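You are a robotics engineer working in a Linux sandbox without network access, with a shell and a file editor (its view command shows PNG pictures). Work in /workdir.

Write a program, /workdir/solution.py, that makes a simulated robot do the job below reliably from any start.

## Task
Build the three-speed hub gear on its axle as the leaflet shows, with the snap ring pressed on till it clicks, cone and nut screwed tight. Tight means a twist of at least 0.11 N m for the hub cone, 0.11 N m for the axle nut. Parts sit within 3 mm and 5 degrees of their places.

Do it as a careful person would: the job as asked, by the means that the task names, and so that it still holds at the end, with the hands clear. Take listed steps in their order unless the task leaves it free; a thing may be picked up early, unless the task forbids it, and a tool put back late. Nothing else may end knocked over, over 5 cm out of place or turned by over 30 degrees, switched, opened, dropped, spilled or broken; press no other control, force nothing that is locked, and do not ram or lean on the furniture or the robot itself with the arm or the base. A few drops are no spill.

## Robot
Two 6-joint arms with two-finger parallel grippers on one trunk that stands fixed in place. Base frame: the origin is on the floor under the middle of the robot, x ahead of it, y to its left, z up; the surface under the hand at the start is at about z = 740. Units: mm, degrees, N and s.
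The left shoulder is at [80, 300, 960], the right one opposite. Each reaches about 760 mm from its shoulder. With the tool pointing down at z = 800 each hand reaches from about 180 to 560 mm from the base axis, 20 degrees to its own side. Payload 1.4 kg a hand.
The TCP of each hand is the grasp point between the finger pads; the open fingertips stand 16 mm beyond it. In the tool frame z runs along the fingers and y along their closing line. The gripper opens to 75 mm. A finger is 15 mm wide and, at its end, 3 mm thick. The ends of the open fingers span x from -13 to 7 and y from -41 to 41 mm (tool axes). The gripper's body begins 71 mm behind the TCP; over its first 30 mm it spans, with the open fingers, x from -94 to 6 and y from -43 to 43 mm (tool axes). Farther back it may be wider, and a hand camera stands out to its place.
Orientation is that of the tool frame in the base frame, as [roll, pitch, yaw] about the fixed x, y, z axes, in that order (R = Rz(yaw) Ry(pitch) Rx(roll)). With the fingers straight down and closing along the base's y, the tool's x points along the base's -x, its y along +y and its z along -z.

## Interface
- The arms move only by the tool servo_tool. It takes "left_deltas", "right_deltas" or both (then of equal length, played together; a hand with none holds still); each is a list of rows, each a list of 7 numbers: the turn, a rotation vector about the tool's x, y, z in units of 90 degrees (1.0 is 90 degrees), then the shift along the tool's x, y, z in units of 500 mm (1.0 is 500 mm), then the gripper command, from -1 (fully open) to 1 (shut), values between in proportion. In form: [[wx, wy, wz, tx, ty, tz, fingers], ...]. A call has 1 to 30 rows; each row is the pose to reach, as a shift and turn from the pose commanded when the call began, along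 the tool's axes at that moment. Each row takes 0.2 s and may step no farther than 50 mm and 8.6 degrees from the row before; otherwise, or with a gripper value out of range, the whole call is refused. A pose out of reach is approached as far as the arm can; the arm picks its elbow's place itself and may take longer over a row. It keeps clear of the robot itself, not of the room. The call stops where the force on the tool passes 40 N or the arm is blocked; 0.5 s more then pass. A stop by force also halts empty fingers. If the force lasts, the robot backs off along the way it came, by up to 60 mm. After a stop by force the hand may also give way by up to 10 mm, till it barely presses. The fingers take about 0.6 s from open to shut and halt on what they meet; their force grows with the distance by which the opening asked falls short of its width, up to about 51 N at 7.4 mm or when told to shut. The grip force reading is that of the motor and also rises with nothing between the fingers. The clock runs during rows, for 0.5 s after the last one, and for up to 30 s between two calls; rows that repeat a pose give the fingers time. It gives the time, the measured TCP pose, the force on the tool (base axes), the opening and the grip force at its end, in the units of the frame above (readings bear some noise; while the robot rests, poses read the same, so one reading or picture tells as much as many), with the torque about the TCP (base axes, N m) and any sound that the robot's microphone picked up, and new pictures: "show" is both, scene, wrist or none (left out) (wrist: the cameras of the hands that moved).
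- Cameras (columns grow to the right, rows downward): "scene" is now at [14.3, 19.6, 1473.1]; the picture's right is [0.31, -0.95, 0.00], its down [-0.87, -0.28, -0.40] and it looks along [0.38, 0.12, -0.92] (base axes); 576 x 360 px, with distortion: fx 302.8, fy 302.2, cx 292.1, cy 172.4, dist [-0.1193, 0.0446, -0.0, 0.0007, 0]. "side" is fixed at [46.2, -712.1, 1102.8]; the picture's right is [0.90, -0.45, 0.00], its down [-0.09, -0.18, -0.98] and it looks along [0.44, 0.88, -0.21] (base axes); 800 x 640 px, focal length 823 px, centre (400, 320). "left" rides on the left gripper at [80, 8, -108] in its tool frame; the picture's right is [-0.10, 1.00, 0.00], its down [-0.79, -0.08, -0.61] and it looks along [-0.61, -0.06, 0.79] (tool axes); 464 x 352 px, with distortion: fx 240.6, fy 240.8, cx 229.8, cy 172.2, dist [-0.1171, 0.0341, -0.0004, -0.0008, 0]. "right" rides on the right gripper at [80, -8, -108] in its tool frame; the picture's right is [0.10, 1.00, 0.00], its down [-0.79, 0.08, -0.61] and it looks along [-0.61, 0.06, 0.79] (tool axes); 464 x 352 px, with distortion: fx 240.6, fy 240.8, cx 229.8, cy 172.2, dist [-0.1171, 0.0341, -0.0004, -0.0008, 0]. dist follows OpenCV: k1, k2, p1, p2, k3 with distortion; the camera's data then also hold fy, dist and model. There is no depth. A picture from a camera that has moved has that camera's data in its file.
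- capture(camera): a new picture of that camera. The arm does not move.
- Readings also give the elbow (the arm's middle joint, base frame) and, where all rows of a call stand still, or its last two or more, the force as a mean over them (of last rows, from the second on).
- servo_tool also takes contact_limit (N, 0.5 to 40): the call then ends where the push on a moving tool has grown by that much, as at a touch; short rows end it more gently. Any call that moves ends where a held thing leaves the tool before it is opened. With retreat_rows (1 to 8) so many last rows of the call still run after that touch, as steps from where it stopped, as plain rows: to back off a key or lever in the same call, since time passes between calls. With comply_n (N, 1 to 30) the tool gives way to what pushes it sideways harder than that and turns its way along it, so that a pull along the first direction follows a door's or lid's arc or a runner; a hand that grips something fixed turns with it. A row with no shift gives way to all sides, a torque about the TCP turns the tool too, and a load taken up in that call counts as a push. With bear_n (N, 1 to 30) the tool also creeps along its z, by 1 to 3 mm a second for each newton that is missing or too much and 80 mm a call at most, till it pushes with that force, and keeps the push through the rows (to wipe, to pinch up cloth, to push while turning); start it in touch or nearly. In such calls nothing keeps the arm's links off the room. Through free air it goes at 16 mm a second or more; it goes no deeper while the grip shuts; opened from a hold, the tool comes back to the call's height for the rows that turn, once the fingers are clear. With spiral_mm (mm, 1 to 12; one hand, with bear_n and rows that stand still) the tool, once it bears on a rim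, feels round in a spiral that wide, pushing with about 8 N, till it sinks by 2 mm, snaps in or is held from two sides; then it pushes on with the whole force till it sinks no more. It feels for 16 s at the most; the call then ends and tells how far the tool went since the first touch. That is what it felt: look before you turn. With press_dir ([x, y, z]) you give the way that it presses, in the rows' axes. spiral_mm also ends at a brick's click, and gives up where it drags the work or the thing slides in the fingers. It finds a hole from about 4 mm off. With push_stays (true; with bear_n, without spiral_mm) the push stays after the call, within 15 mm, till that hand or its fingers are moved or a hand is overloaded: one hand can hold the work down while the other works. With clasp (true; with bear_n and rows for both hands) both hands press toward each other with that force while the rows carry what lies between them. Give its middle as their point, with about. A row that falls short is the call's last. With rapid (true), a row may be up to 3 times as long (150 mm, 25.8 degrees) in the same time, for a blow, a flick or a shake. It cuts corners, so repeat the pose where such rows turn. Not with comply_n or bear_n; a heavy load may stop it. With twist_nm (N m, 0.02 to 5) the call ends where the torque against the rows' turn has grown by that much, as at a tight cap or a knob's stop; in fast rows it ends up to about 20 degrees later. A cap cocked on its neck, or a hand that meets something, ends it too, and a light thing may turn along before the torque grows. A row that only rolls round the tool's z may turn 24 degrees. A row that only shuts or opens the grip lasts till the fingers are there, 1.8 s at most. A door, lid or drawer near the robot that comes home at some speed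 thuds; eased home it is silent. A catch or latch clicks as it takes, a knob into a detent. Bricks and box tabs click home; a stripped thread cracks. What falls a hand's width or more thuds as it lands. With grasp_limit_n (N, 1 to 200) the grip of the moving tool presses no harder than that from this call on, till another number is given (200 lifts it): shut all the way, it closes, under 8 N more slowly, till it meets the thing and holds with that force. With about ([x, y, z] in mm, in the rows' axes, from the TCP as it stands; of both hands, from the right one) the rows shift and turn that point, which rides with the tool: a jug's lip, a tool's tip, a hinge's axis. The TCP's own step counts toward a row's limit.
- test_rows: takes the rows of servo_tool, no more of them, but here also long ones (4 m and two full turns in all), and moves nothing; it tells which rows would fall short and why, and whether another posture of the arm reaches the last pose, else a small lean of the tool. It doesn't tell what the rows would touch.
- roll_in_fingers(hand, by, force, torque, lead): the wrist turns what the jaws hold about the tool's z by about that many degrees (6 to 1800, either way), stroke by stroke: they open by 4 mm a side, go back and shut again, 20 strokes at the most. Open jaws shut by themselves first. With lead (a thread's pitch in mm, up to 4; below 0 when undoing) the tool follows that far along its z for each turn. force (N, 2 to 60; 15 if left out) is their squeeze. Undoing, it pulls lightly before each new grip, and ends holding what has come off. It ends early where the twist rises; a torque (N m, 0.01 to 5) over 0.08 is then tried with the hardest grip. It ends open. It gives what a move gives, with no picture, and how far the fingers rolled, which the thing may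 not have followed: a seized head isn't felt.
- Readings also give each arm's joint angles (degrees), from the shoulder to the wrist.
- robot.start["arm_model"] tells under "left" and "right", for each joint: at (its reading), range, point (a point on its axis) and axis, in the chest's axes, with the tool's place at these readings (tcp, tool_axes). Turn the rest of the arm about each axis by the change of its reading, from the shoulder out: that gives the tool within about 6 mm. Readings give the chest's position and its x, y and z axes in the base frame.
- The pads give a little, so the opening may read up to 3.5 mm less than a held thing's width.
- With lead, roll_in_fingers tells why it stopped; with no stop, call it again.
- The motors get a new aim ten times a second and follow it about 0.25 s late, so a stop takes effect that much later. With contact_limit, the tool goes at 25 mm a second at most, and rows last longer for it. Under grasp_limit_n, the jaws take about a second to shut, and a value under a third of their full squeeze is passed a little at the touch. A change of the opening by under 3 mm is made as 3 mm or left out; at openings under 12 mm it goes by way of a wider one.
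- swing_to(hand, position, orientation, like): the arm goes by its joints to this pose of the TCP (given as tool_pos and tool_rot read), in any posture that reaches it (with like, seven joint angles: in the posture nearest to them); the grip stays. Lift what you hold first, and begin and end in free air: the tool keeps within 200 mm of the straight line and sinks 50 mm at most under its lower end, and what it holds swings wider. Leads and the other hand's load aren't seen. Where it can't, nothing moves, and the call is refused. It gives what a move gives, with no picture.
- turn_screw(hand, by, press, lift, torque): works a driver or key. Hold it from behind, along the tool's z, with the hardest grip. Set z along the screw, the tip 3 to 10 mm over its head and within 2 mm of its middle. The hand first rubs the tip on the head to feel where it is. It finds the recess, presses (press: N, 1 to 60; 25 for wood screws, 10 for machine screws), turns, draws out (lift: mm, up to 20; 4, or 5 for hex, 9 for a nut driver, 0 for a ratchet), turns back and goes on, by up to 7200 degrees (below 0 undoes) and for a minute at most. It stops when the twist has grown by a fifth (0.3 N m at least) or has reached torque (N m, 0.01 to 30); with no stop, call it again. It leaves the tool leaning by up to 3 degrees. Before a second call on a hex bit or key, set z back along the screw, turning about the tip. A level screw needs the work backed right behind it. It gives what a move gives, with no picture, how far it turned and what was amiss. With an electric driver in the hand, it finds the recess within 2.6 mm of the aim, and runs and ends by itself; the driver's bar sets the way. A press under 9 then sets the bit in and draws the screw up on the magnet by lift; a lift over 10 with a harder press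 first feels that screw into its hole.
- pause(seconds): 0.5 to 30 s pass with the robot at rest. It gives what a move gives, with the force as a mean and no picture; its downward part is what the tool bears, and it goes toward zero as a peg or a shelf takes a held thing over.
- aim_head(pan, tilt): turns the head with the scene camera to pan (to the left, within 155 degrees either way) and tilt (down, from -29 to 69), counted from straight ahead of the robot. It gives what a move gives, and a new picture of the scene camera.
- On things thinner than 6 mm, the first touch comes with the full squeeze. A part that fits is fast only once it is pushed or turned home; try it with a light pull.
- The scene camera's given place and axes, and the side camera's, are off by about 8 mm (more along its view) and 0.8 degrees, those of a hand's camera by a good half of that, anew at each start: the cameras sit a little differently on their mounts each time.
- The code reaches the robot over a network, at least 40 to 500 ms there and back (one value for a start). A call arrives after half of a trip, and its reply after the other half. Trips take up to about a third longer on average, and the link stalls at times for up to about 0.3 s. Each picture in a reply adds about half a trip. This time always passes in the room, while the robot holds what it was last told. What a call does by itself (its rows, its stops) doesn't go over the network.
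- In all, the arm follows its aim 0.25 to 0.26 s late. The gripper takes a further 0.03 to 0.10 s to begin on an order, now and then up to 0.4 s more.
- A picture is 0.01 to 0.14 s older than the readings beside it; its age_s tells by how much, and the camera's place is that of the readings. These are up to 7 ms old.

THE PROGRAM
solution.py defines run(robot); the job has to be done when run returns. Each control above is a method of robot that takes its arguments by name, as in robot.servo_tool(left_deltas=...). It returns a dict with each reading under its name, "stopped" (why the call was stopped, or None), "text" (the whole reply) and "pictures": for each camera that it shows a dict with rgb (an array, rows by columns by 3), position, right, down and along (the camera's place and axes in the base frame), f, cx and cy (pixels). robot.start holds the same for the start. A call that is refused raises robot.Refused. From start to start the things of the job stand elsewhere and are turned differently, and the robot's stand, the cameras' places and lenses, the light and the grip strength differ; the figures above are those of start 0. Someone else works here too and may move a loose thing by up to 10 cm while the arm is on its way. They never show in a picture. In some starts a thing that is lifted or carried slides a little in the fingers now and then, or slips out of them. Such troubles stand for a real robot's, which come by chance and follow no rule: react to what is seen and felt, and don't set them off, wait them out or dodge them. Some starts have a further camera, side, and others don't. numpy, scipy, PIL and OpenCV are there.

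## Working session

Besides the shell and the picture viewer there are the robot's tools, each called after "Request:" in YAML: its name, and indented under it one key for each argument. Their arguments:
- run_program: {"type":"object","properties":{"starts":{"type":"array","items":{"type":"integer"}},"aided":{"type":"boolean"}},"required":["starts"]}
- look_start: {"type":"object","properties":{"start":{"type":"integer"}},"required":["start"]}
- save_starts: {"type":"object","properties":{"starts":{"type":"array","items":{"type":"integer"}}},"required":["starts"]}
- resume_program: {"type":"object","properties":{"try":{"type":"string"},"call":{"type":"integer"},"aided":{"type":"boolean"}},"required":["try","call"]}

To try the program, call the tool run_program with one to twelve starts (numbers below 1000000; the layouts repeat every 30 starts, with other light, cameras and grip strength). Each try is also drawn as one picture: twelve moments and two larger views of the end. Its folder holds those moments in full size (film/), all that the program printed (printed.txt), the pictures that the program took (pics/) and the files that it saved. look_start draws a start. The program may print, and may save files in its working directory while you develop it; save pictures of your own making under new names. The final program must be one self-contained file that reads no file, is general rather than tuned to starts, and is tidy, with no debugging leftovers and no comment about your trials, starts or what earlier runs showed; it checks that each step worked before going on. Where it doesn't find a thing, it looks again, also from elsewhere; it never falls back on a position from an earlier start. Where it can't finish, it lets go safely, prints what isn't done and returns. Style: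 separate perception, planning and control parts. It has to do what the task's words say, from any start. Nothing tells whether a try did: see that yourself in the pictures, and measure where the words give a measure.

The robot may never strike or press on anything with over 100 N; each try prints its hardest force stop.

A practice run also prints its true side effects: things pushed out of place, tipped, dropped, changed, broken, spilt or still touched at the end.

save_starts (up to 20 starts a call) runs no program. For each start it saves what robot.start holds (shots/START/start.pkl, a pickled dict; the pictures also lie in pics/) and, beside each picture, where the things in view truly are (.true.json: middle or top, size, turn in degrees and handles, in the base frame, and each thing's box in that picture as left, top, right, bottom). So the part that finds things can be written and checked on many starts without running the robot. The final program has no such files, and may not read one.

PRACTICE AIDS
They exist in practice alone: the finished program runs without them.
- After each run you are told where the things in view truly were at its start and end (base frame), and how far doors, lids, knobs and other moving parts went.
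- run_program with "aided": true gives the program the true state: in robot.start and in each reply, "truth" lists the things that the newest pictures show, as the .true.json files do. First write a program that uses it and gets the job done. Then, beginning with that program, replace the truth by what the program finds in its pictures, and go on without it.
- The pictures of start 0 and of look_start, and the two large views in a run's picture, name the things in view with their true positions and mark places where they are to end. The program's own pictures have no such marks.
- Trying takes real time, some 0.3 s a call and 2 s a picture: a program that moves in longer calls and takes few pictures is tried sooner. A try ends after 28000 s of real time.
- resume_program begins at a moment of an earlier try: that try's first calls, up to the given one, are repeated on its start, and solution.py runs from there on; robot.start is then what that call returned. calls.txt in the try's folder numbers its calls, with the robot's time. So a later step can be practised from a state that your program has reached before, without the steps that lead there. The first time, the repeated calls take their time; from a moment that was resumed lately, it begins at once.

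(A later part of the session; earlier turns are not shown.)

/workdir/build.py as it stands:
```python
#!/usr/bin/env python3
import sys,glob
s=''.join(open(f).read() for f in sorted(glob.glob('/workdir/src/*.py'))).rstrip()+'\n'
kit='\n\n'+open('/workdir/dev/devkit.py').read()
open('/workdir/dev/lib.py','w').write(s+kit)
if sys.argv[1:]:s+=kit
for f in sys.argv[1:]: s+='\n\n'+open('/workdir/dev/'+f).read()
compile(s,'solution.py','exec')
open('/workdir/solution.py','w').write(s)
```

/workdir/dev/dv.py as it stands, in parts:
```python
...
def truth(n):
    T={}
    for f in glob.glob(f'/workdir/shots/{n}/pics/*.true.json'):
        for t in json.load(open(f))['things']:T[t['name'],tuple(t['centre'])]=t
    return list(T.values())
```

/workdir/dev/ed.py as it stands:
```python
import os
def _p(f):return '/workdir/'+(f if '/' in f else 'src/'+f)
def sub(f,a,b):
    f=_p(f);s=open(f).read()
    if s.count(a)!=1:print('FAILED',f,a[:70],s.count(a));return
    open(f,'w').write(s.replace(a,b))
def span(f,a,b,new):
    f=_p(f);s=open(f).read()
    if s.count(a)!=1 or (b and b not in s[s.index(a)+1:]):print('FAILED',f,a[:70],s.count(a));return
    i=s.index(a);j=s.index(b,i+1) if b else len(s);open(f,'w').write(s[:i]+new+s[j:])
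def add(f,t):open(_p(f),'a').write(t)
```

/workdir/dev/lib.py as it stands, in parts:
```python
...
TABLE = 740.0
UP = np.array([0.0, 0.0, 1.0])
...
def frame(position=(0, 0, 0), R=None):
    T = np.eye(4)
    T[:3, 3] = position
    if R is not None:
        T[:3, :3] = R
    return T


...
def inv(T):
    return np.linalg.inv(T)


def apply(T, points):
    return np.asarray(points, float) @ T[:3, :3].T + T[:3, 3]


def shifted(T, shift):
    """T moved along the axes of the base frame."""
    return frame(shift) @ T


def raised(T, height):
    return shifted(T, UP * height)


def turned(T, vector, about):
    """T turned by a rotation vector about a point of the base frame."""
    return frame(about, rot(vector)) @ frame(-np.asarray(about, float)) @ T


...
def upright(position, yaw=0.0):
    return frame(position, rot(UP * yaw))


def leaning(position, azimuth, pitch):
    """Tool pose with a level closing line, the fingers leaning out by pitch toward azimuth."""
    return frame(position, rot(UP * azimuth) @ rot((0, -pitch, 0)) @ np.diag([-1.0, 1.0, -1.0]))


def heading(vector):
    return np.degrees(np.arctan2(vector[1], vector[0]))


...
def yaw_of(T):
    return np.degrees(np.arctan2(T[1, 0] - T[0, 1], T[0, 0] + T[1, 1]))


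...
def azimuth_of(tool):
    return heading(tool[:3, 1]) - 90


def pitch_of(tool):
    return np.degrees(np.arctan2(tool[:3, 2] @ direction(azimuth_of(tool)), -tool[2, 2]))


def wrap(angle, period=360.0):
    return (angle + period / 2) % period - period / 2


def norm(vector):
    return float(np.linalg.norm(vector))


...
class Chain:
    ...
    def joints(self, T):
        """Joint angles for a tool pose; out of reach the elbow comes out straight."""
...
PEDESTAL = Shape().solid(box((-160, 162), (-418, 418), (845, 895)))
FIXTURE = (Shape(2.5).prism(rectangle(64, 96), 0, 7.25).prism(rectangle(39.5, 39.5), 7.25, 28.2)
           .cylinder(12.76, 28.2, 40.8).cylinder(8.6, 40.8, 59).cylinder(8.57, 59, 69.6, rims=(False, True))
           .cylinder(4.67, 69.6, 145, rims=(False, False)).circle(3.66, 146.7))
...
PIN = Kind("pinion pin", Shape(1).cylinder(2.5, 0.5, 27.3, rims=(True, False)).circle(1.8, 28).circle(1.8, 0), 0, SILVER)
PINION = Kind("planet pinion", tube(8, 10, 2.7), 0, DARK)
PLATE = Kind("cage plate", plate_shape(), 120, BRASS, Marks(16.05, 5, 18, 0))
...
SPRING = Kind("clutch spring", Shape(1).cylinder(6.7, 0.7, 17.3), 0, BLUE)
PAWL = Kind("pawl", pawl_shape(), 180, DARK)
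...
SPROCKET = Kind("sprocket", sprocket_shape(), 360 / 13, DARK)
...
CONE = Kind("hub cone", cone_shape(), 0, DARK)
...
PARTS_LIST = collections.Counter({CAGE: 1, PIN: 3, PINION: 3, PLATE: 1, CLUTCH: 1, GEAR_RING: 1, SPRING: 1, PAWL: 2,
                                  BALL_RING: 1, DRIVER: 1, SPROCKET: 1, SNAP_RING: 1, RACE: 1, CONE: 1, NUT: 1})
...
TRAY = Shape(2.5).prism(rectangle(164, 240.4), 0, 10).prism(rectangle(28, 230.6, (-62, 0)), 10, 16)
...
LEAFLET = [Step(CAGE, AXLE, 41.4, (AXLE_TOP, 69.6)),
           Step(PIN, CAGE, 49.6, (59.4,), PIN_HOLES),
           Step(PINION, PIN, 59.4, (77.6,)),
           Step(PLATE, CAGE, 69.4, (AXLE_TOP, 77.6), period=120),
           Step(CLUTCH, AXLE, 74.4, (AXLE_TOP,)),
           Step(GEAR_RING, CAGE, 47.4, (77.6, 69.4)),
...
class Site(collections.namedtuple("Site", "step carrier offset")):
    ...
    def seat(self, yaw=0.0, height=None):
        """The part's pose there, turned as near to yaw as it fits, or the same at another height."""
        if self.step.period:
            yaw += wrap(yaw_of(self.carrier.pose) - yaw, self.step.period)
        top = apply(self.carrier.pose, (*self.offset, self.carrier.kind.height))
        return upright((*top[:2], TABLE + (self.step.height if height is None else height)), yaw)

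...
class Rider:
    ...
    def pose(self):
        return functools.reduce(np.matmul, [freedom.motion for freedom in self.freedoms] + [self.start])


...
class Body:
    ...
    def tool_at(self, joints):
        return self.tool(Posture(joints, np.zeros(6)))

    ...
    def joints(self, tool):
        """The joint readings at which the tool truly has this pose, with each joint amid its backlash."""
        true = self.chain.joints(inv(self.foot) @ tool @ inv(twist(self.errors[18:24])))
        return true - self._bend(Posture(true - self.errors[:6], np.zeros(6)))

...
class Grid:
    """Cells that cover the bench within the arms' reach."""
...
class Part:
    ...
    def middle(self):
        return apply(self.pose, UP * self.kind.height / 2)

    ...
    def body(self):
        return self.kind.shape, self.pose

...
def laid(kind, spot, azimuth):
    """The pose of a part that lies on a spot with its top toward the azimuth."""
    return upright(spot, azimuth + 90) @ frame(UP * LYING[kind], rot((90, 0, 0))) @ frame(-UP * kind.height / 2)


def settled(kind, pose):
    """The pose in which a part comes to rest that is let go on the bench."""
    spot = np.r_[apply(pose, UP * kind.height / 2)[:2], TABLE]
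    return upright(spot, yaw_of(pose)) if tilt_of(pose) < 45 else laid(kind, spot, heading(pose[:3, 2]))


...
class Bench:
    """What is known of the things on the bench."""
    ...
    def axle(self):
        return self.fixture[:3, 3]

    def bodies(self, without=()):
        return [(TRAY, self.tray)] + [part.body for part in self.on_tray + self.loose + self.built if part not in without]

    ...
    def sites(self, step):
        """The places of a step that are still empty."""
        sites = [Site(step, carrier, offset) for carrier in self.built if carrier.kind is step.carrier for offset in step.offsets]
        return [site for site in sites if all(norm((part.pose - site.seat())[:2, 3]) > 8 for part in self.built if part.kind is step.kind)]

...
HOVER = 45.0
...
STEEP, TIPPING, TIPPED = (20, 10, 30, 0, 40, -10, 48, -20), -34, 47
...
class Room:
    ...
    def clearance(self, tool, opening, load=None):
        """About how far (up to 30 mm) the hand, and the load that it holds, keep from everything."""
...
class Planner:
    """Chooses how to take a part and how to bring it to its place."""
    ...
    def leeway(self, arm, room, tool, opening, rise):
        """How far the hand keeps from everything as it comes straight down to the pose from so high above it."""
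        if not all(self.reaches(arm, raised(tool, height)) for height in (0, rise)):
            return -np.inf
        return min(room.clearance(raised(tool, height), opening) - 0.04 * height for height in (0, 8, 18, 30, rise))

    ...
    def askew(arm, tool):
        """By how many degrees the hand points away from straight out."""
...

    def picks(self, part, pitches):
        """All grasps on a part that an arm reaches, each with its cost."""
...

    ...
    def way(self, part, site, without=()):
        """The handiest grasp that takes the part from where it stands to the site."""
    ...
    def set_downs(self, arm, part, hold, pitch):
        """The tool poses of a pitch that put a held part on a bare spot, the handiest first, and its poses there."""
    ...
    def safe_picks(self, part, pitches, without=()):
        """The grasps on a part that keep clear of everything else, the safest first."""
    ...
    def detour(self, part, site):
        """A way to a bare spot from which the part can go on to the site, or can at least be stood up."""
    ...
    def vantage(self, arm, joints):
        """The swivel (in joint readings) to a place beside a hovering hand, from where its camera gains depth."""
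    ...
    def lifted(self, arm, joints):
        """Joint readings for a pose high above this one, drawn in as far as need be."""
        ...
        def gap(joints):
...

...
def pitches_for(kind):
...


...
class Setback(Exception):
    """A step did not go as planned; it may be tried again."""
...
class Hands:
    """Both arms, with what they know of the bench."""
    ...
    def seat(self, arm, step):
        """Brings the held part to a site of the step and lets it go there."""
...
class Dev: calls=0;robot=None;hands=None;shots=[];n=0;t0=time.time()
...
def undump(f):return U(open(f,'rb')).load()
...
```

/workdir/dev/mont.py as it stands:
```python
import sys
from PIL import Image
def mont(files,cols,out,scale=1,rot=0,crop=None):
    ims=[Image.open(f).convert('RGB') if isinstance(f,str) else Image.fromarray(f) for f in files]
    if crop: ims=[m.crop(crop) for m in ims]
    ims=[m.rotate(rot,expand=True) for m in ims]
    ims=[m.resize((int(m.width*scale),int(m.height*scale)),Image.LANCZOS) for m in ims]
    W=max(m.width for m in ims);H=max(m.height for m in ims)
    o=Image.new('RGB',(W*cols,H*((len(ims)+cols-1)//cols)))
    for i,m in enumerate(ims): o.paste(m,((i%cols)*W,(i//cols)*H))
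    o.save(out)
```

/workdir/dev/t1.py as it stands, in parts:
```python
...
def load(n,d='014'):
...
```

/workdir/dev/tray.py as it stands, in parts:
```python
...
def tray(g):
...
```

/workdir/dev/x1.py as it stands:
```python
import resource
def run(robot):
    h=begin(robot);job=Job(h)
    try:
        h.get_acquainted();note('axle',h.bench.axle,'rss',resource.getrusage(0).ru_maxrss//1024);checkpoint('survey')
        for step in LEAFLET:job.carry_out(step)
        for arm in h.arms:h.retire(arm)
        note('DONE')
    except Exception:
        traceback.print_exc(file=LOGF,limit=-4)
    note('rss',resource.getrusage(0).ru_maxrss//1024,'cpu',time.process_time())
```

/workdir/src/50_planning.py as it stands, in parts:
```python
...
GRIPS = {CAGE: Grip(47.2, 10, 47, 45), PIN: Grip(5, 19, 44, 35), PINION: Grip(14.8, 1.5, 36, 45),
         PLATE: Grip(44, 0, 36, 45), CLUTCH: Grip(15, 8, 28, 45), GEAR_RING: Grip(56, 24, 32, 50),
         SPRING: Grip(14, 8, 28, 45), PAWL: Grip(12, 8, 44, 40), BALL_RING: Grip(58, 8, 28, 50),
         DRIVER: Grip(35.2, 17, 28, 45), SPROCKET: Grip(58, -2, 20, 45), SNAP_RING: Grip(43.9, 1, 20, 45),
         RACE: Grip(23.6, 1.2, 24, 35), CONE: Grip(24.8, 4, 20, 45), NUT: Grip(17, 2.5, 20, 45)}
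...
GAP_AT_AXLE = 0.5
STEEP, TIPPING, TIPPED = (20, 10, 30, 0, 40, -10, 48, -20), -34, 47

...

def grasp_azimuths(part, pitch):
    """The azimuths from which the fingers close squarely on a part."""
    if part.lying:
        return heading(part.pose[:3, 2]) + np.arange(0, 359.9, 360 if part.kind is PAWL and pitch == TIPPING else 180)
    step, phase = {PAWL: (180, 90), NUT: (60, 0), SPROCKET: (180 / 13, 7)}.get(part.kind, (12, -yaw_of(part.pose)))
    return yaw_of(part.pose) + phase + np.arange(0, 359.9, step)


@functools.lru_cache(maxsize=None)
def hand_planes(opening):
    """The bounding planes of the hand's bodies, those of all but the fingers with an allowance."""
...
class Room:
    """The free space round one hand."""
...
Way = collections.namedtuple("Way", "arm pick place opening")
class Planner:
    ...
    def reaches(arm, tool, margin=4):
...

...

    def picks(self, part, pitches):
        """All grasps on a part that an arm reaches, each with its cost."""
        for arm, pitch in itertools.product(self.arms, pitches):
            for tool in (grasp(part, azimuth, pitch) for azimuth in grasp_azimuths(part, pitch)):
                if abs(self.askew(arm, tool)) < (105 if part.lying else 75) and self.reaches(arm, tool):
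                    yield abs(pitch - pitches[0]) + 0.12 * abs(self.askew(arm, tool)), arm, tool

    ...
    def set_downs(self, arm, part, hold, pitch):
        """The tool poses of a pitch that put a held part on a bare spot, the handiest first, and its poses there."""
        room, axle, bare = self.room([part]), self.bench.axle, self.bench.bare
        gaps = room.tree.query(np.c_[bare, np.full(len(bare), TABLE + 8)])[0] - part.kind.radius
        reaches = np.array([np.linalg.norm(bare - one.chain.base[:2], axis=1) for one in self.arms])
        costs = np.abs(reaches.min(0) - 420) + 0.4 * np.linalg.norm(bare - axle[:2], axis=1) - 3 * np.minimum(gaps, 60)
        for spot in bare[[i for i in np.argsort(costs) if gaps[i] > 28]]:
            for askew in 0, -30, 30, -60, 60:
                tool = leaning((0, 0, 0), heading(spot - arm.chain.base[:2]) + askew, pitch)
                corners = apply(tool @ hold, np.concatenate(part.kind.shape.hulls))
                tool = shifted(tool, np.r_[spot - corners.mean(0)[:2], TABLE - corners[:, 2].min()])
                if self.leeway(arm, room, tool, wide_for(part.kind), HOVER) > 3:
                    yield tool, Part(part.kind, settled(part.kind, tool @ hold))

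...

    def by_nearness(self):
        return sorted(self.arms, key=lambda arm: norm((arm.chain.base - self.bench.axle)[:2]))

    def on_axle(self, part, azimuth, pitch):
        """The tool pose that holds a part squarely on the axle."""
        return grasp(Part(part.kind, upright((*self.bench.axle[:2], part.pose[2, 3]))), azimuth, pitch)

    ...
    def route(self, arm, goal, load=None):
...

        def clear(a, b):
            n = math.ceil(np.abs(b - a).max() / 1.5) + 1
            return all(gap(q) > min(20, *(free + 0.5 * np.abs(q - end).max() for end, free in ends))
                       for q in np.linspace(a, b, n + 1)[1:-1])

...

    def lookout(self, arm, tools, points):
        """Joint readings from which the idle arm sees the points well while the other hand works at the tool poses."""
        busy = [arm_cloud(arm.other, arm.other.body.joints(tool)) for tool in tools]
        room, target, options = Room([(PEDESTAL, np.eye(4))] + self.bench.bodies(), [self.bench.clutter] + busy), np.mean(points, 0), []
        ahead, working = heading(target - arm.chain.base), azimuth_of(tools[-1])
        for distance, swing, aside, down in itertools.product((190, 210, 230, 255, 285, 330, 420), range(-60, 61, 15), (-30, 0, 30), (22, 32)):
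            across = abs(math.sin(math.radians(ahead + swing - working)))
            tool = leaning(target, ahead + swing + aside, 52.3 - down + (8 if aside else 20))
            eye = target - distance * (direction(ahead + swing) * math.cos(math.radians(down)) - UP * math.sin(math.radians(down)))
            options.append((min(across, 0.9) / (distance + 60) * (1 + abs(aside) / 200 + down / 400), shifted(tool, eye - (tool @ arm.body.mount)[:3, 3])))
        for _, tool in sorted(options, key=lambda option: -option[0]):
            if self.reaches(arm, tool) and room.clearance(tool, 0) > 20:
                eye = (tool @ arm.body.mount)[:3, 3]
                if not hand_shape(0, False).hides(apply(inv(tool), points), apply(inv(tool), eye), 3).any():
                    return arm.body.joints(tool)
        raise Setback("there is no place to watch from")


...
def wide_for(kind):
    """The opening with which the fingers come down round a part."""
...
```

```bash
cd /workdir/dev; grep  "hold \[\|locate pinion pin" ../runs/056_start6/log.txt | cut -c1-100 | sed -n '5,24p';grep "ENTER pinion pin" ../runs/056_start6/log.txt | sed -n '2~6p'; cat > t20.py <<'E'
from dv import *
c,h=undump('../runs/056_start2/cp_setback709.pkl');b=h.bench;pl=h.planner;arm=h.arms[0]
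site=b.sites(LEAFLET[2])[0];part=[p for p in b.loose if p.kind is PINION][0];way=pl.way(part,site)
print(part.middle,way.arm.side,arm.aim,arm.other.aim,arm.rest,[ (p.kind.name,p.middle.round()) for p in b.loose if p.kind is PINION])
arm=way.arm;hover=arm.body.joints(raised(way.pick,HOVER));aside=pl.vantage(arm,hover);goal=hover+aside;print(hover,aside)
room=pl.room([],arm.other);gap=lambda q:room.clearance(arm.body.tool_at(q),arm.opening)
up,over=pl.lifted(arm,arm.aim),pl.lifted(arm,goal)
for a,c in(arm.aim,up),(up,over),(over,goal):print([round(gap(q)) for q in np.linspace(a,c,14)],arm.body.tool_at(c)[:3,3],pitch_of(arm.body.tool_at(c)))
print('---')
c,h=undump('../runs/056_start6/cp_setback1874.pkl');b=h.bench;pl=h.planner;part=[p for p in b.loose if p.kind is CONE][0];room=pl.room([part]);print(b.axle,part.middle)
for cost,arm,t in list(pl.picks(part,pitches_for(CONE)))[::5]:print(arm.side,round(pitch_of(t)),round(pl.askew(arm,t)),round(pl.leeway(arm,room,t,41,HOVER),1),end=' | ')
E
python t20.py
```

```text
   c173 hold [17.6 -0.1 32. ] [17.8  0.  31.1]
[16 c217] locate pinion pin 0.88 [ -58.2 -142.3    9.3] tilt [0.1 0.1] yaw -2.9 [0.88]
[17 c222] locate pinion pin 0.89 [ -57.3 -142.2    9.3] tilt [0.1 0.2] yaw -2.9 [0.89]
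[18 c225] locate pinion pin 0.88 [ -57.8 -141.7    8.8] tilt [0.1 0.3] yaw -2.9 [0.88]
   c237 hold [18.5 -0.  31.3] [17.7  0.  31.2]
[23 c280] locate pinion pin 0.92 [ -58.1 -180.1    9. ] tilt [0.1 0.1] yaw -2.9 [0.92]
[24 c284] locate pinion pin 0.48 [ -56.1 -185.2    7.5] tilt [0.2 0.1] yaw -3.0 [0.48]
[25 c287] locate pinion pin 0.71 [ -57.9 -184.9    7.2] tilt [0.3 0.2] yaw -2.9 [0.71]
   c299 hold [21.6 -0.2 27.4] [17.9  0.  31.1]
   c521 hold [22.3 -0.  26.2] [19.  0. 30.]
[92 c840] locate pinion pin 0.84 [-59.4 127.9  -0.9] tilt [-0.1  0. ] yaw 26.4 [0.84]
[93 c845] locate pinion pin 0.81 [-59.7 128.2  -0.6] tilt [-0.1  0. ] yaw 26.4 [0.81]
[94 c848] locate pinion pin 0.84 [-60.3 128.5   0.4] tilt [-0.2 -0. ] yaw 26.4 [0.84]
   c860 hold [17.8  0.  30.8] [17.9  0.  31.1]
   c920 hold [ 1.6 -0.2 22.3] [ 5.4  0.  18.6]
   c986 hold [ 1.4 -0.2 21.9] [ 5.4  0.  18.6]
   c1052 hold [ 2.4 -0.2 23.4] [ 5.4  0.  18.6]
   c1104 hold [ 0.8 -0.1 16.3] [ 4.5  0.  17.4]
   c1162 hold [ 8.4  0.1 23.9] [ 8.1  0.  24.4]
   c1225 hold [20.6  0.2 34.1] [21.5  0.  34.6]
   c245 ENTER pinion pin 59.4 [-0.2  0.5 -2.8] [-0.5, 1.0, 1.9]
   c376 ENTER pinion pin 59.4 [-3.4 -0.7 -1. ] [-10.6, 8.0, 12.1]
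   c451 ENTER pinion pin 59.4 [-2.5 -0.8 -2.3] [-7.7, 6.6, 8.9]
   c537 ENTER pinion pin 59.4 [-0.6 -0.  -1. ] [-3.0, 2.3, 7.0]
   c590 ENTER pinion pin 59.4 [-1.1 -0.5 -0.7] [-4.8, 4.6, 6.6]
   c646 ENTER pinion pin 59.4 [-2.4 -1.  -1.5] [-6.4, 6.2, 8.7]
   c700 ENTER pinion pin 55.8 [-0.1 -0.3  1.2] [-9.0, 7.2, 12.8]
   c752 ENTER pinion pin 55.8 [-0.4 -1.5  1.1] [-6.8, 7.3, 14.9]
   c814 ENTER pinion pin 55.8 [-1.7 -1.6  1.2] [-7.7, 13.4, 15.6]
[ 300.31 -163.12  745.  ] left [-37.54  29.13  69.44  49.49  30.7   38.82] [-19.7   15.74  73.99  90.27   0.     0.3 ] [19.87 15.75 73.99 90.26 -0.   -0.13] [('planet pinion', array([ 300., -163.,  745.])), ('planet pinion', array([337., 299., 745.])), ('planet pinion', array([590., 103., 745.]))]
[-64.11  41.99  79.63  23.26  -2.53  -2.75] [8.9 0.  0.  0.  0.  0. ]
[30, 30, 30, 30, 30, 30, 30, 30, 30, 30, 30, 30, 30, 30] [421.27 -45.54 965.01] 43.94508304794048
[30, 30, 30, 30, 30, 30, 30, 30, 30, 30, 30, 30, 30, 30] [ 364.83 -115.12  965.01] 35.96740975195001
[30, 30, 30, 30, 30, 30, 30, 30, 24, 19, 19, 19, 19, 19] [ 364.87 -115.17  803.19] 35.97872503999942
---
[508.9   37.41 740.  ] [556.31   8.27 746.85]
left 23 31 -inf | left 23 19 -20.9 | left 26 -18 -25.5 | left 30 43 -30.3 | left 30 -18 -33.4 | left 34 43 -31.6 | left 34 -18 -38.8 | left 38 43 -31.9 | left 38 -18 -39.9 | left 42 43 -33.7 | left 42 -42 -34.7 | left 42 19 -40.1 | right 26 16 -22.0 | right 30 4 -25.2 | right 34 -32 -36.9 | right 34 28 -17.2 | right 38 -32 -39.6 | right 38 28 -15.4 | right 42 -32 -39.9 | right 42 29 -14.2 | 
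```

```bash
cd /workdir/dev; python - <<'E'
from dv import *
F=pickle.load(open('fixtures.pkl','rb'));print(type(F),list(F.items())[:2] if isinstance(F,dict) else F[:2])
T=truth(6);print(T[0]);print(collections.Counter(t['name'] for t in T))
print([n for n in range(30) if not {'hub cone','axle nut'}<={t['name'] for t in truth(n)+(truth(n+30) if n<10 else [])}])
E
```

```text
<class 'dict'> [(0, (np.float64(459.5329245391314), np.float64(81.32259234596037), np.float64(-0.10622745014791249))), (1, (np.float64(460.6818287077651), np.float64(81.98980330527837), np.float64(0.32939786287303296)))]
{'name': 'planet cage', 'centre': [683.0, 88.0, 749.0], 'size': [56.0, 56.0, 18.0], 'yaw': -172.0, 'tilt': 0, 'foot_top_z': [740.0, 758.0]}
Counter({'pinion pin': 3, 'planet pinion': 3, 'pawl': 2, 'planet cage': 1, 'cage plate': 1, 'sliding clutch': 1, 'gear ring': 1, 'clutch spring': 1, 'ball ring': 1, 'sprocket driver': 1, 'sprocket': 1})
[0, 1, 2, 3, 4, 5, 6, 7, 8, 9, 10, 11, 12, 13, 14, 15, 16, 17, 18, 19, 20, 21, 22, 23, 24, 25, 26, 27, 28, 29]
```

```bash
cd /workdir/dev; cat > sim.py <<'E'
from dv import *
FX=pickle.load(open('fixtures.pkl','rb'));KIND={k.name:k for k in PARTS_LIST}
def world(n):
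    st=pickle.load(open(f'../shots/{n}/start.pkl','rb'));rob=type('R',(),dict(start=st))
    h=Hands(rob);Dev.hands=h;T=truth(n);x,y,yaw=FX[n]
    pins=sorted([np.array(t['centre']) for t in T if t['name']=='pinion pin'],key=lambda p:norm(p-[t['centre'] for t in T if t['name']=='cage plate'][0]))
    pl=[t for t in T if t['name']=='cage plate'][0];tr=upright((*pl['centre'][:2],TABLE),pl['yaw']-40)@frame((5,-80.2,0))
    cal=type('C',(),dict(places={FIXTURE:upright((x-1.5,y-1.5,TABLE),yaw),TRAY:tr}));b=h.bench=Bench(cal);h.planner=Planner(b,h.arms)
    for t in T:
        k=KIND.get(t['name'])
        if k and k not in(PIN,PLATE,SPROCKET):
            c=t['centre'];b.loose.append(Part(k,laid(k,(*c[:2],TABLE),t['yaw']) if t['tilt']>45 else upright((*c[:2],t['foot_top_z'][0]),t['yaw'])))
    G=Grid.CELLS[::7,::7].reshape(-1,2);b.bare=G[(G[:,0]>270)&(G[:,0]<690)&(G[:,1]>-280)&(G[:,1]<340)]
    return h
def put(b,part,site):
    (b.on_tray if part in b.on_tray else b.loose).remove(part);part.pose=site.seat();part.site=site;part.carrier=site.carrier if site.eccentric or site.step.period else None;b.built.append(part)
E
cat > t21.py <<'E'
from sim import *
for n in range(int(sys.argv[1]),30,2):
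    h=world(n);b=h.bench;pl=h.planner;o=[];t=time.time()
    near=[f'{p.kind.name.split()[-1]}:{norm((p.middle-b.axle)[:2]):.0f}' for p in b.loose if norm((p.middle-b.axle)[:2])<85]
    for step in LEAFLET[:13]:
        while b.sites(step):
            site=b.sites(step)[0];parts=[p for p in b.on_tray+b.loose if p.kind is step.kind]
            part,way=next(((p,w) for p in parts if not p.lying for w in[pl.way(p,site)] if w),(parts[0],None))
            if way is None:
                try:w=pl.detour(part,site);o.append(f'd:{part.kind.name.split()[-1]}')
                except Setback:o.append(f'FAIL:{part.kind.name.split()[-1]}{(part.middle-b.axle)[:2].round()}')
            put(b,part,site)
    print(n,b.axle[:2].round(),near,o,round(time.time()-t),flush=True)
E
(python t21.py 0 > /tmp/o0 2>&1 & python t21.py 1 > /tmp/o1 2>&1; wait); sort -n /tmp/o0 /tmp/o1 | tr -d "'" | cut -c1-190
```

```text
                                                                                       ~~~~~^^^
                                                                                       ~~~~~^^^
    part,way=next(((p,w) for p in parts if not p.lying for w in[pl.way(p,site)] if w),(parts[0],None))
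    part,way=next(((p,w) for p in parts if not p.lying for w in[pl.way(p,site)] if w),(parts[0],None))
  File "/workdir/dev/t21.py", line 8, in <module>
  File "/workdir/dev/t21.py", line 8, in <module>
0 [458.  80.] [pinion:61, pawl:72] [d:pinion, FAIL:pawl[-207. -130.], FAIL:pawl[ 30. -66.]] 28
IndexError: list index out of range
IndexError: list index out of range
Traceback (most recent call last):
Traceback (most recent call last):
1 [459.  80.] [] [d:pawl] 7
2 [408. -70.] [] [d:pinion, d:pawl, d:pawl] 32
3 [408. -70.] [] [d:ring] 9
4 [408.  29.] [driver:69] [d:cage, FAIL:pinion[-122. -113.], FAIL:pawl[-176. -118.]] 39
5 [510. -20.] [] [d:clutch, d:spring] 31
6 [508.  29.] [pinion:69] [FAIL:pawl[-167. -191.], d:pawl, d:driver] 7
7 [509. 130.] [pinion:70, clutch:84, pawl:77, pawl:82, driver:83] [FAIL:spring[  81. -252.]] 7
8 [ 454. -340.] [pinion:83] [FAIL:pawl[-315. -120.], d:pawl, d:ring] 4
9 [509.  29.] [spring:78] [d:cage, FAIL:pawl[ 175. -112.]] 11
10 [458.  80.] [spring:63] [d:spring, d:ring] 15
```

```bash
cd /workdir/dev; cat > t22.py <<'E'
from sim import *
def upto(n,kind):
    h=world(n);b=h.bench
    for step in LEAFLET:
        if step.kind is kind:return h,step
        while b.sites(step):put(b,[p for p in b.on_tray+b.loose if p.kind is step.kind][0],b.sites(step)[0])
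for n,kind in (0,PAWL),(4,PINION),(4,PAWL),(6,PAWL),(7,SPRING),(8,PAWL),(9,PAWL):
    h,step=upto(n,kind);b=h.bench;pl=h.planner;site=b.sites(step)[0]
    for part in [p for p in b.loose if p.kind is kind]:
        if not part.lying and pl.way(part,site):continue
        ways=pl.safe_picks(part,STEEP);print(n,kind.name,part.middle.round(),part.lying,'picks',len(list(pl.picks(part,STEEP))),'safe',len(ways),end=' ')
        if ways:
            w=ways[0];S=list(itertools.islice(pl.set_downs(w.arm,part,inv(w.pick)@part.pose,pitch_of(w.pick)),40));print(w.arm.side,round(pitch_of(w.pick)),round(pl.askew(w.arm,w.pick)),len(S),[s[1].middle[:2].round() for s in S[::13]],sum(bool(pl.way(s[1],site,[part])) for s in S[:10]),end='')
        print()
E
python t22.py; python -c "
from dv import *
print([n for n in range(30) if len(truth(n))!=16],[(n,t['name'],t['tilt'],t['yaw']) for n in range(30) for t in truth(n) if t['tilt']>5])"
```

```text
0 pawl [251. -50. 747.] False picks 8 safe 0 
0 pawl [488.  14. 742.] True picks 9 safe 0 
4 planet pinion [286. -84. 745.] False picks 188 safe 0 
4 pawl [232. -89. 747.] False picks 8 safe 0 
6 pawl [ 341. -162.  747.] False picks 12 safe 0 
6 pawl [ 313. -228.  747.] False picks 9 safe 8 right 10 -22 40 [array([396.,  80.]), array([368.,  80.]), array([368., 108.]), array([ 452., -256.])] 10
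7 clutch spring [ 590. -122.  747.] True picks 0 safe 0 
8 pawl [ 139. -460.  747.] False picks 0 safe 0 
8 pawl [ 197. -424.  747.] False picks 8 safe 4 right -20 -54 40 [array([ 452., -200.]), array([ 452., -144.]), array([ 424., -144.]), array([424., -60.])] 6
9 pawl [684. -83. 747.] False picks 0 safe 0 
[] [(0, 'pawl', 90, 155.0), (7, 'clutch spring', 90, -80.0), (26, 'pawl', 90, -94.0)]
```

```bash
cd /workdir/dev; sed -i '/^for n,kind/,$d' t22.py; cat > t23.py <<'E'
from t22 import *
for n,kind in (0,PAWL),(4,PINION),(6,PAWL),(7,SPRING),(8,PAWL),(9,PAWL):
    h,step=upto(n,kind);b=h.bench;pl=h.planner
    for part in [p for p in b.loose if p.kind is kind][:2]:
        if pl.safe_picks(part,STEEP):continue
        room=pl.room([part]);print(n,kind.name,part.middle.round(),round(yaw_of(part.pose)),'tray',b.tray[:2,3].round())
        P=list(pl.picks(part,STEEP+(-34,)))
        print('   ',*[f'{arm.side[0]}{pitch_of(t):.0f}/{pl.askew(arm,t):.0f}:{pl.leeway(arm,room,t,28,HOVER):.0f},{room.clearance(t,28):.0f}' for c,arm,t in P[::len(P)//10+1]])
E
python t23.py
```

```text
0 pawl [251. -50. 747.] -121 tray [361. -58.]
    l20/31:-19,-16 l10/30:-18,-12 l30/31:-23,-23 l0/30:-17,-11 l40/31:-35,-35 l-10/30:-4,-4 l48/31:-38,-37 l-20/30:-inf,-3
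0 pawl [488.  14. 742.] -115 tray [361. -58.]
    l20/9:-7,-7 l10/9:-0,-0 l30/9:-17,-17 l40/9:-24,-24 l48/9:-26,-26 r20/-62:-7,-7 r30/-62:-17,-17 r40/-62:-24,-24 r48/-62:-26,-26
4 planet pinion [286. -84. 745.] -31 tray [ 317. -154.]
    l20/60:-17,-16 l10/-0:-2,-2 l0/-60:-2,-2 l40/36:-26,-25 l48/12:-15,-11 r10/-32:-10,-7 r30/-69:-19,-7 r40/41:-3,-3 r48/4:-16,-16 r-34/-31:-4,-4
6 pawl [ 341. -162.  747.] 148 tray [427. -88.]
    l20/-64:-2,-2 l40/-64:-2,-2 r20/32:-2,-2 r30/32:-2,-2 r40/33:-2,-2 r48/33:-0,-0 r-34/31:-8,-8
7 clutch spring [ 590. -122.  747.] 10 tray [389. -77.]
   
8 pawl [ 139. -460.  747.] 128 tray [ 319. -372.]
   
9 pawl [684. -83. 747.] 164 tray [ 449. -112.]
   
```

```bash
cd /workdir; cat > /tmp/e.py <<'E'
from ed import *
f='50_planning.py'
sub(f,'''def grasp_azimuths(part, pitch):
    """The azimuths from which the fingers close squarely on a part."""
    if part.lying:
        return heading(part.pose[:3, 2]) + np.arange(0, 359.9, 360 if part.kind is PAWL and pitch == TIPPING else 180)
''','''def grasp_azimuths(part, pitch, anyhow=False):
    """The azimuths from which the fingers close squarely on a part; anyhow adds those at which it turns to suit them."""
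    if part.lying:
        square = heading(part.pose[:3, 2]) + np.arange(0, 359.9, 360 if part.kind is PAWL and pitch == TIPPING else 180)
        return np.add.outer(square, (0, -15, 15, -28, 28) if anyhow else 0).ravel()
    if anyhow and part.kind is PAWL:
        return yaw_of(part.pose) + np.add.outer((0, 180), (90, 80, 100, 0, -18, 18, -35, 35)).ravel()
''')
sub(f,'''    def picks(self, part, pitches):''','''    def picks(self, part, pitches, anyhow=False):''')
sub(f,'''for azimuth in grasp_azimuths(part, pitch)):
                if abs(self.askew(arm, tool)) < (105 if part.lying else 75) and self.reaches(arm, tool):
                    yield abs(pitch - pitches[0]) + 0.12 * abs(self.askew(arm, tool)), arm, tool''','''for azimuth in grasp_azimuths(part, pitch, anyhow)):
                if abs(self.askew(arm, tool)) < (105 if anyhow else 75) and self.reaches(arm, tool):
                    yield abs(pitch - pitches[0]) + 0.12 * abs(self.askew(arm, tool)) + abs(twist_in_grip(part, tool)), arm, tool''')
sub(f,'''@functools.lru_cache(maxsize=None)
def hand_planes''','''def twist_in_grip(part, tool):
    """By how many degrees the closing fingers turn a part about the vertical."""
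    if part.lying:
        return wrap(azimuth_of(tool) - heading(part.pose[:3, 2]), 180)
    return wrap(azimuth_of(tool) - yaw_of(part.pose), 90) if part.kind is PAWL else 0.0


def hold_of(part, tool):
    """A part's pose in the tool frame once the fingers have shut on it."""
    hold = inv(tool) @ turned(part.pose, UP * twist_in_grip(part, tool), part.middle)
    return shifted(hold, (0, -apply(hold, UP * part.kind.height / 2)[1], 0))


def width_in(kind, hold):
    """The width of a held part between the pads."""
    return 5 if kind is PAWL and abs(hold[1, 1]) > 0.7 else GRIPS[kind].width


@functools.lru_cache(maxsize=None)
def hand_planes''')
span(f,'        for spot in bare[[i for i in np.argsort','    def on_axle(','XXX') if 0 else None
span(f,'        for spot in bare[[i for i in np.argsort','    def by_nearness(','''        spots = bare[[i for i in np.argsort(costs) if gaps[i] > 28]]
        while len(spots):
            spot, spots = spots[0], spots[np.linalg.norm(spots - spots[0], axis=1) > 50]
            for askew in 0, -30, 30, -60, 60, -90, 90:
                tool = leaning((0, 0, 0), heading(spot - arm.chain.base[:2]) + askew, pitch)
                corners = apply(tool @ hold, np.concatenate(part.kind.shape.hulls))
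                tool = shifted(tool, np.r_[spot - corners.mean(0)[:2], TABLE - corners[:, 2].min()])
                if self.leeway(arm, room, tool, wide_for(part.kind), HOVER) > 3:
                    yield tool, Part(part.kind, settled(part.kind, tool @ hold))

    def safe_picks(self, part, pitches, room):
        """The grasps on a part that keep clear of everything else, the safest first."""
        options = []
        for cost, arm, pick in self.picks(part, pitches, anyhow=True):
            for opening in wide_for(part.kind), wide_for(part.kind) - 6:
                leeway = self.leeway(arm, room, pick, opening, HOVER)
                if leeway > 0:
                    options.append((0.15 * cost - min(leeway, 8) - opening / 3, Way(arm, pick, None, opening)))
        return [way for _, way in sorted(options, key=lambda option: option[0])]

    def detour(self, part, site=None):
        """A way to a bare spot, if possible one from which the part can go on to the site or be stood up."""
        def ready(moved):
            if moved.lying:
                return any(abs(twist_in_grip(moved, way.pick)) < 1 for way in self.safe_picks(moved, [TIPPING], room))
            return self.way(moved, site, [part]) if site else self.safe_picks(moved, STEEP[:1], self.later_room(part))

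        room, fallback = self.room([part]), None
        for pitches in ([TIPPING], STEEP)[not part.lying:]:
            ways = self.safe_picks(part, pitches, room)
            for way in ways[:2] + ways[2::len(ways) // 3 + 1]:
                pitch = pitch_of(way.pick) if pitches is STEEP else TIPPED
                for place, moved in itertools.islice(self.set_downs(way.arm, part, hold_of(part, way.pick), pitch), 50):
                    if ready(moved):
                        return way._replace(place=place)
                    fallback = fallback or way._replace(place=place)
        if fallback is None:
            raise Setback(f"there is no way to take the {part.kind.name}")
        return fallback

    def later_room(self, part):
        """The room round a part as it will be when its turn has come."""
        earlier = list(itertools.takewhile(lambda step: step.kind is not part.kind, LEAFLET))
        stack = [(step.kind.shape, upright((*self.bench.axle[:2], TABLE + step.height))) for step in earlier]
        gone = [one for one in self.bench.loose + self.bench.on_tray if any(step.kind is one.kind for step in earlier)]
        return Room([(PEDESTAL, np.eye(4))] + self.bench.bodies([part, *gone]) + stack, [self.bench.clutter])

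    def endangered(self):
        """A loose part that can be taken now, but not once the stack has grown."""
        for part in self.bench.loose:
            if (norm((part.middle - self.bench.axle)[:2]) < 170 and not self.safe_picks(part, STEEP, self.later_room(part))
                    and self.safe_picks(part, STEEP, self.room([part]))):
                return part
        return None

''')
sub(f,"STEEP, TIPPING, TIPPED = (20, 10, 30, 0, 40, -10, 48, -20), -34, 47","STEEP, TIPPING, TIPPED = (20, 10, 30, 0, 40, -10, 48, -20, 55, -30), -34, 47")
span(f,'        def clear(a, b):','    def lookout(','''        def worst(stops):
            """The least gap on the way; near the ends, where the hand has to be close to things, gaps count for more."""
            least = 20
            for a, b in zip(stops, stops[1:]):
                for q in np.linspace(a, b, math.ceil(np.abs(b - a).max() / 1.5) + 2)[1:-1]:
                    due = min(20, *(free + 0.5 * np.abs(q - end).max() for end, free in ends))
                    least = min(least, gap(q) + 20 - due)
                    if least < 10:
                        return least
            return least

        ends = [(start, gap(start) - 3), (goal, gap(goal) - 3)]
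        up, over = self.lifted(arm, start), self.lifted(arm, goal)
        back = [np.r_[q[0], arm.rest[1:]] for q in (start, goal)]
        best = 10, None
        for vias in [], [up], [over], [up, over], [up, *back, over], [*back, over], [up, *back], back:
            best = max(best, (worst([start, *vias, goal]), [*vias, goal]), key=lambda one: one[0])
            if best[0] >= 20:
                break
        if best[1] is None:
            raise Setback(f"the {arm.side} arm has no clear way")
        return best[1]

''')
E
cd dev; PYTHONPATH=. python /tmp/e.py; sed -i "s/pl\['yaw'\]-40/pl['yaw']+50/" sim.py; cd ..; ./build.py x1.py; cd dev; cat > t21.py <<'E'
from sim import *
def move(b,part,w):
    part.pose=settled(part.kind,w.place@hold_of(part,w.pick))
    if part in b.on_tray:b.on_tray.remove(part);b.loose.append(part)
for n in range(int(sys.argv[1]),30,2):
    h=world(n);b=h.bench;pl=h.planner;o=[];t=time.time();nm=lambda p:p.kind.name.split()[-1]
    near=[f'{nm(p)}:{norm((p.middle-b.axle)[:2]):.0f}' for p in b.loose if norm((p.middle-b.axle)[:2])<70]
    for k in range(4):
        part=pl.endangered()
        if part:o.append('e:'+nm(part));move(b,part,pl.detour(part))
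    for step in LEAFLET[:11]:
        tries=0
        while b.sites(step):
            site=b.sites(step)[0];parts=[p for p in b.on_tray+b.loose if p.kind is step.kind]
            part,way=next(((p,w) for p in parts if not p.lying for w in[pl.way(p,site)] if w),(parts[0],None))
            if way is None:
                try:
                    tries+=1
                    if tries>4:raise Setback()
                    w=pl.detour(part,site);o.append(f'd:{nm(part)}');move(b,part,w);continue
                except Setback:o.append(f'FAIL:{nm(part)}{(part.middle)[:2].round()}')
            put(b,part,site)
    print(n,b.axle[:2].round(),near,o,round(time.time()-t),flush=True)
E
(python t21.py 0 > /tmp/o0 2>&1 & python t21.py 1 > /tmp/o1 2>&1; wait); sort -n /tmp/o0 /tmp/o1 | tr -d "'" | cut -c1-190
```

```text
Still running in the background as job /tmp/bash_jobs.1000/d8e30c561da8 (pid 9073).
```

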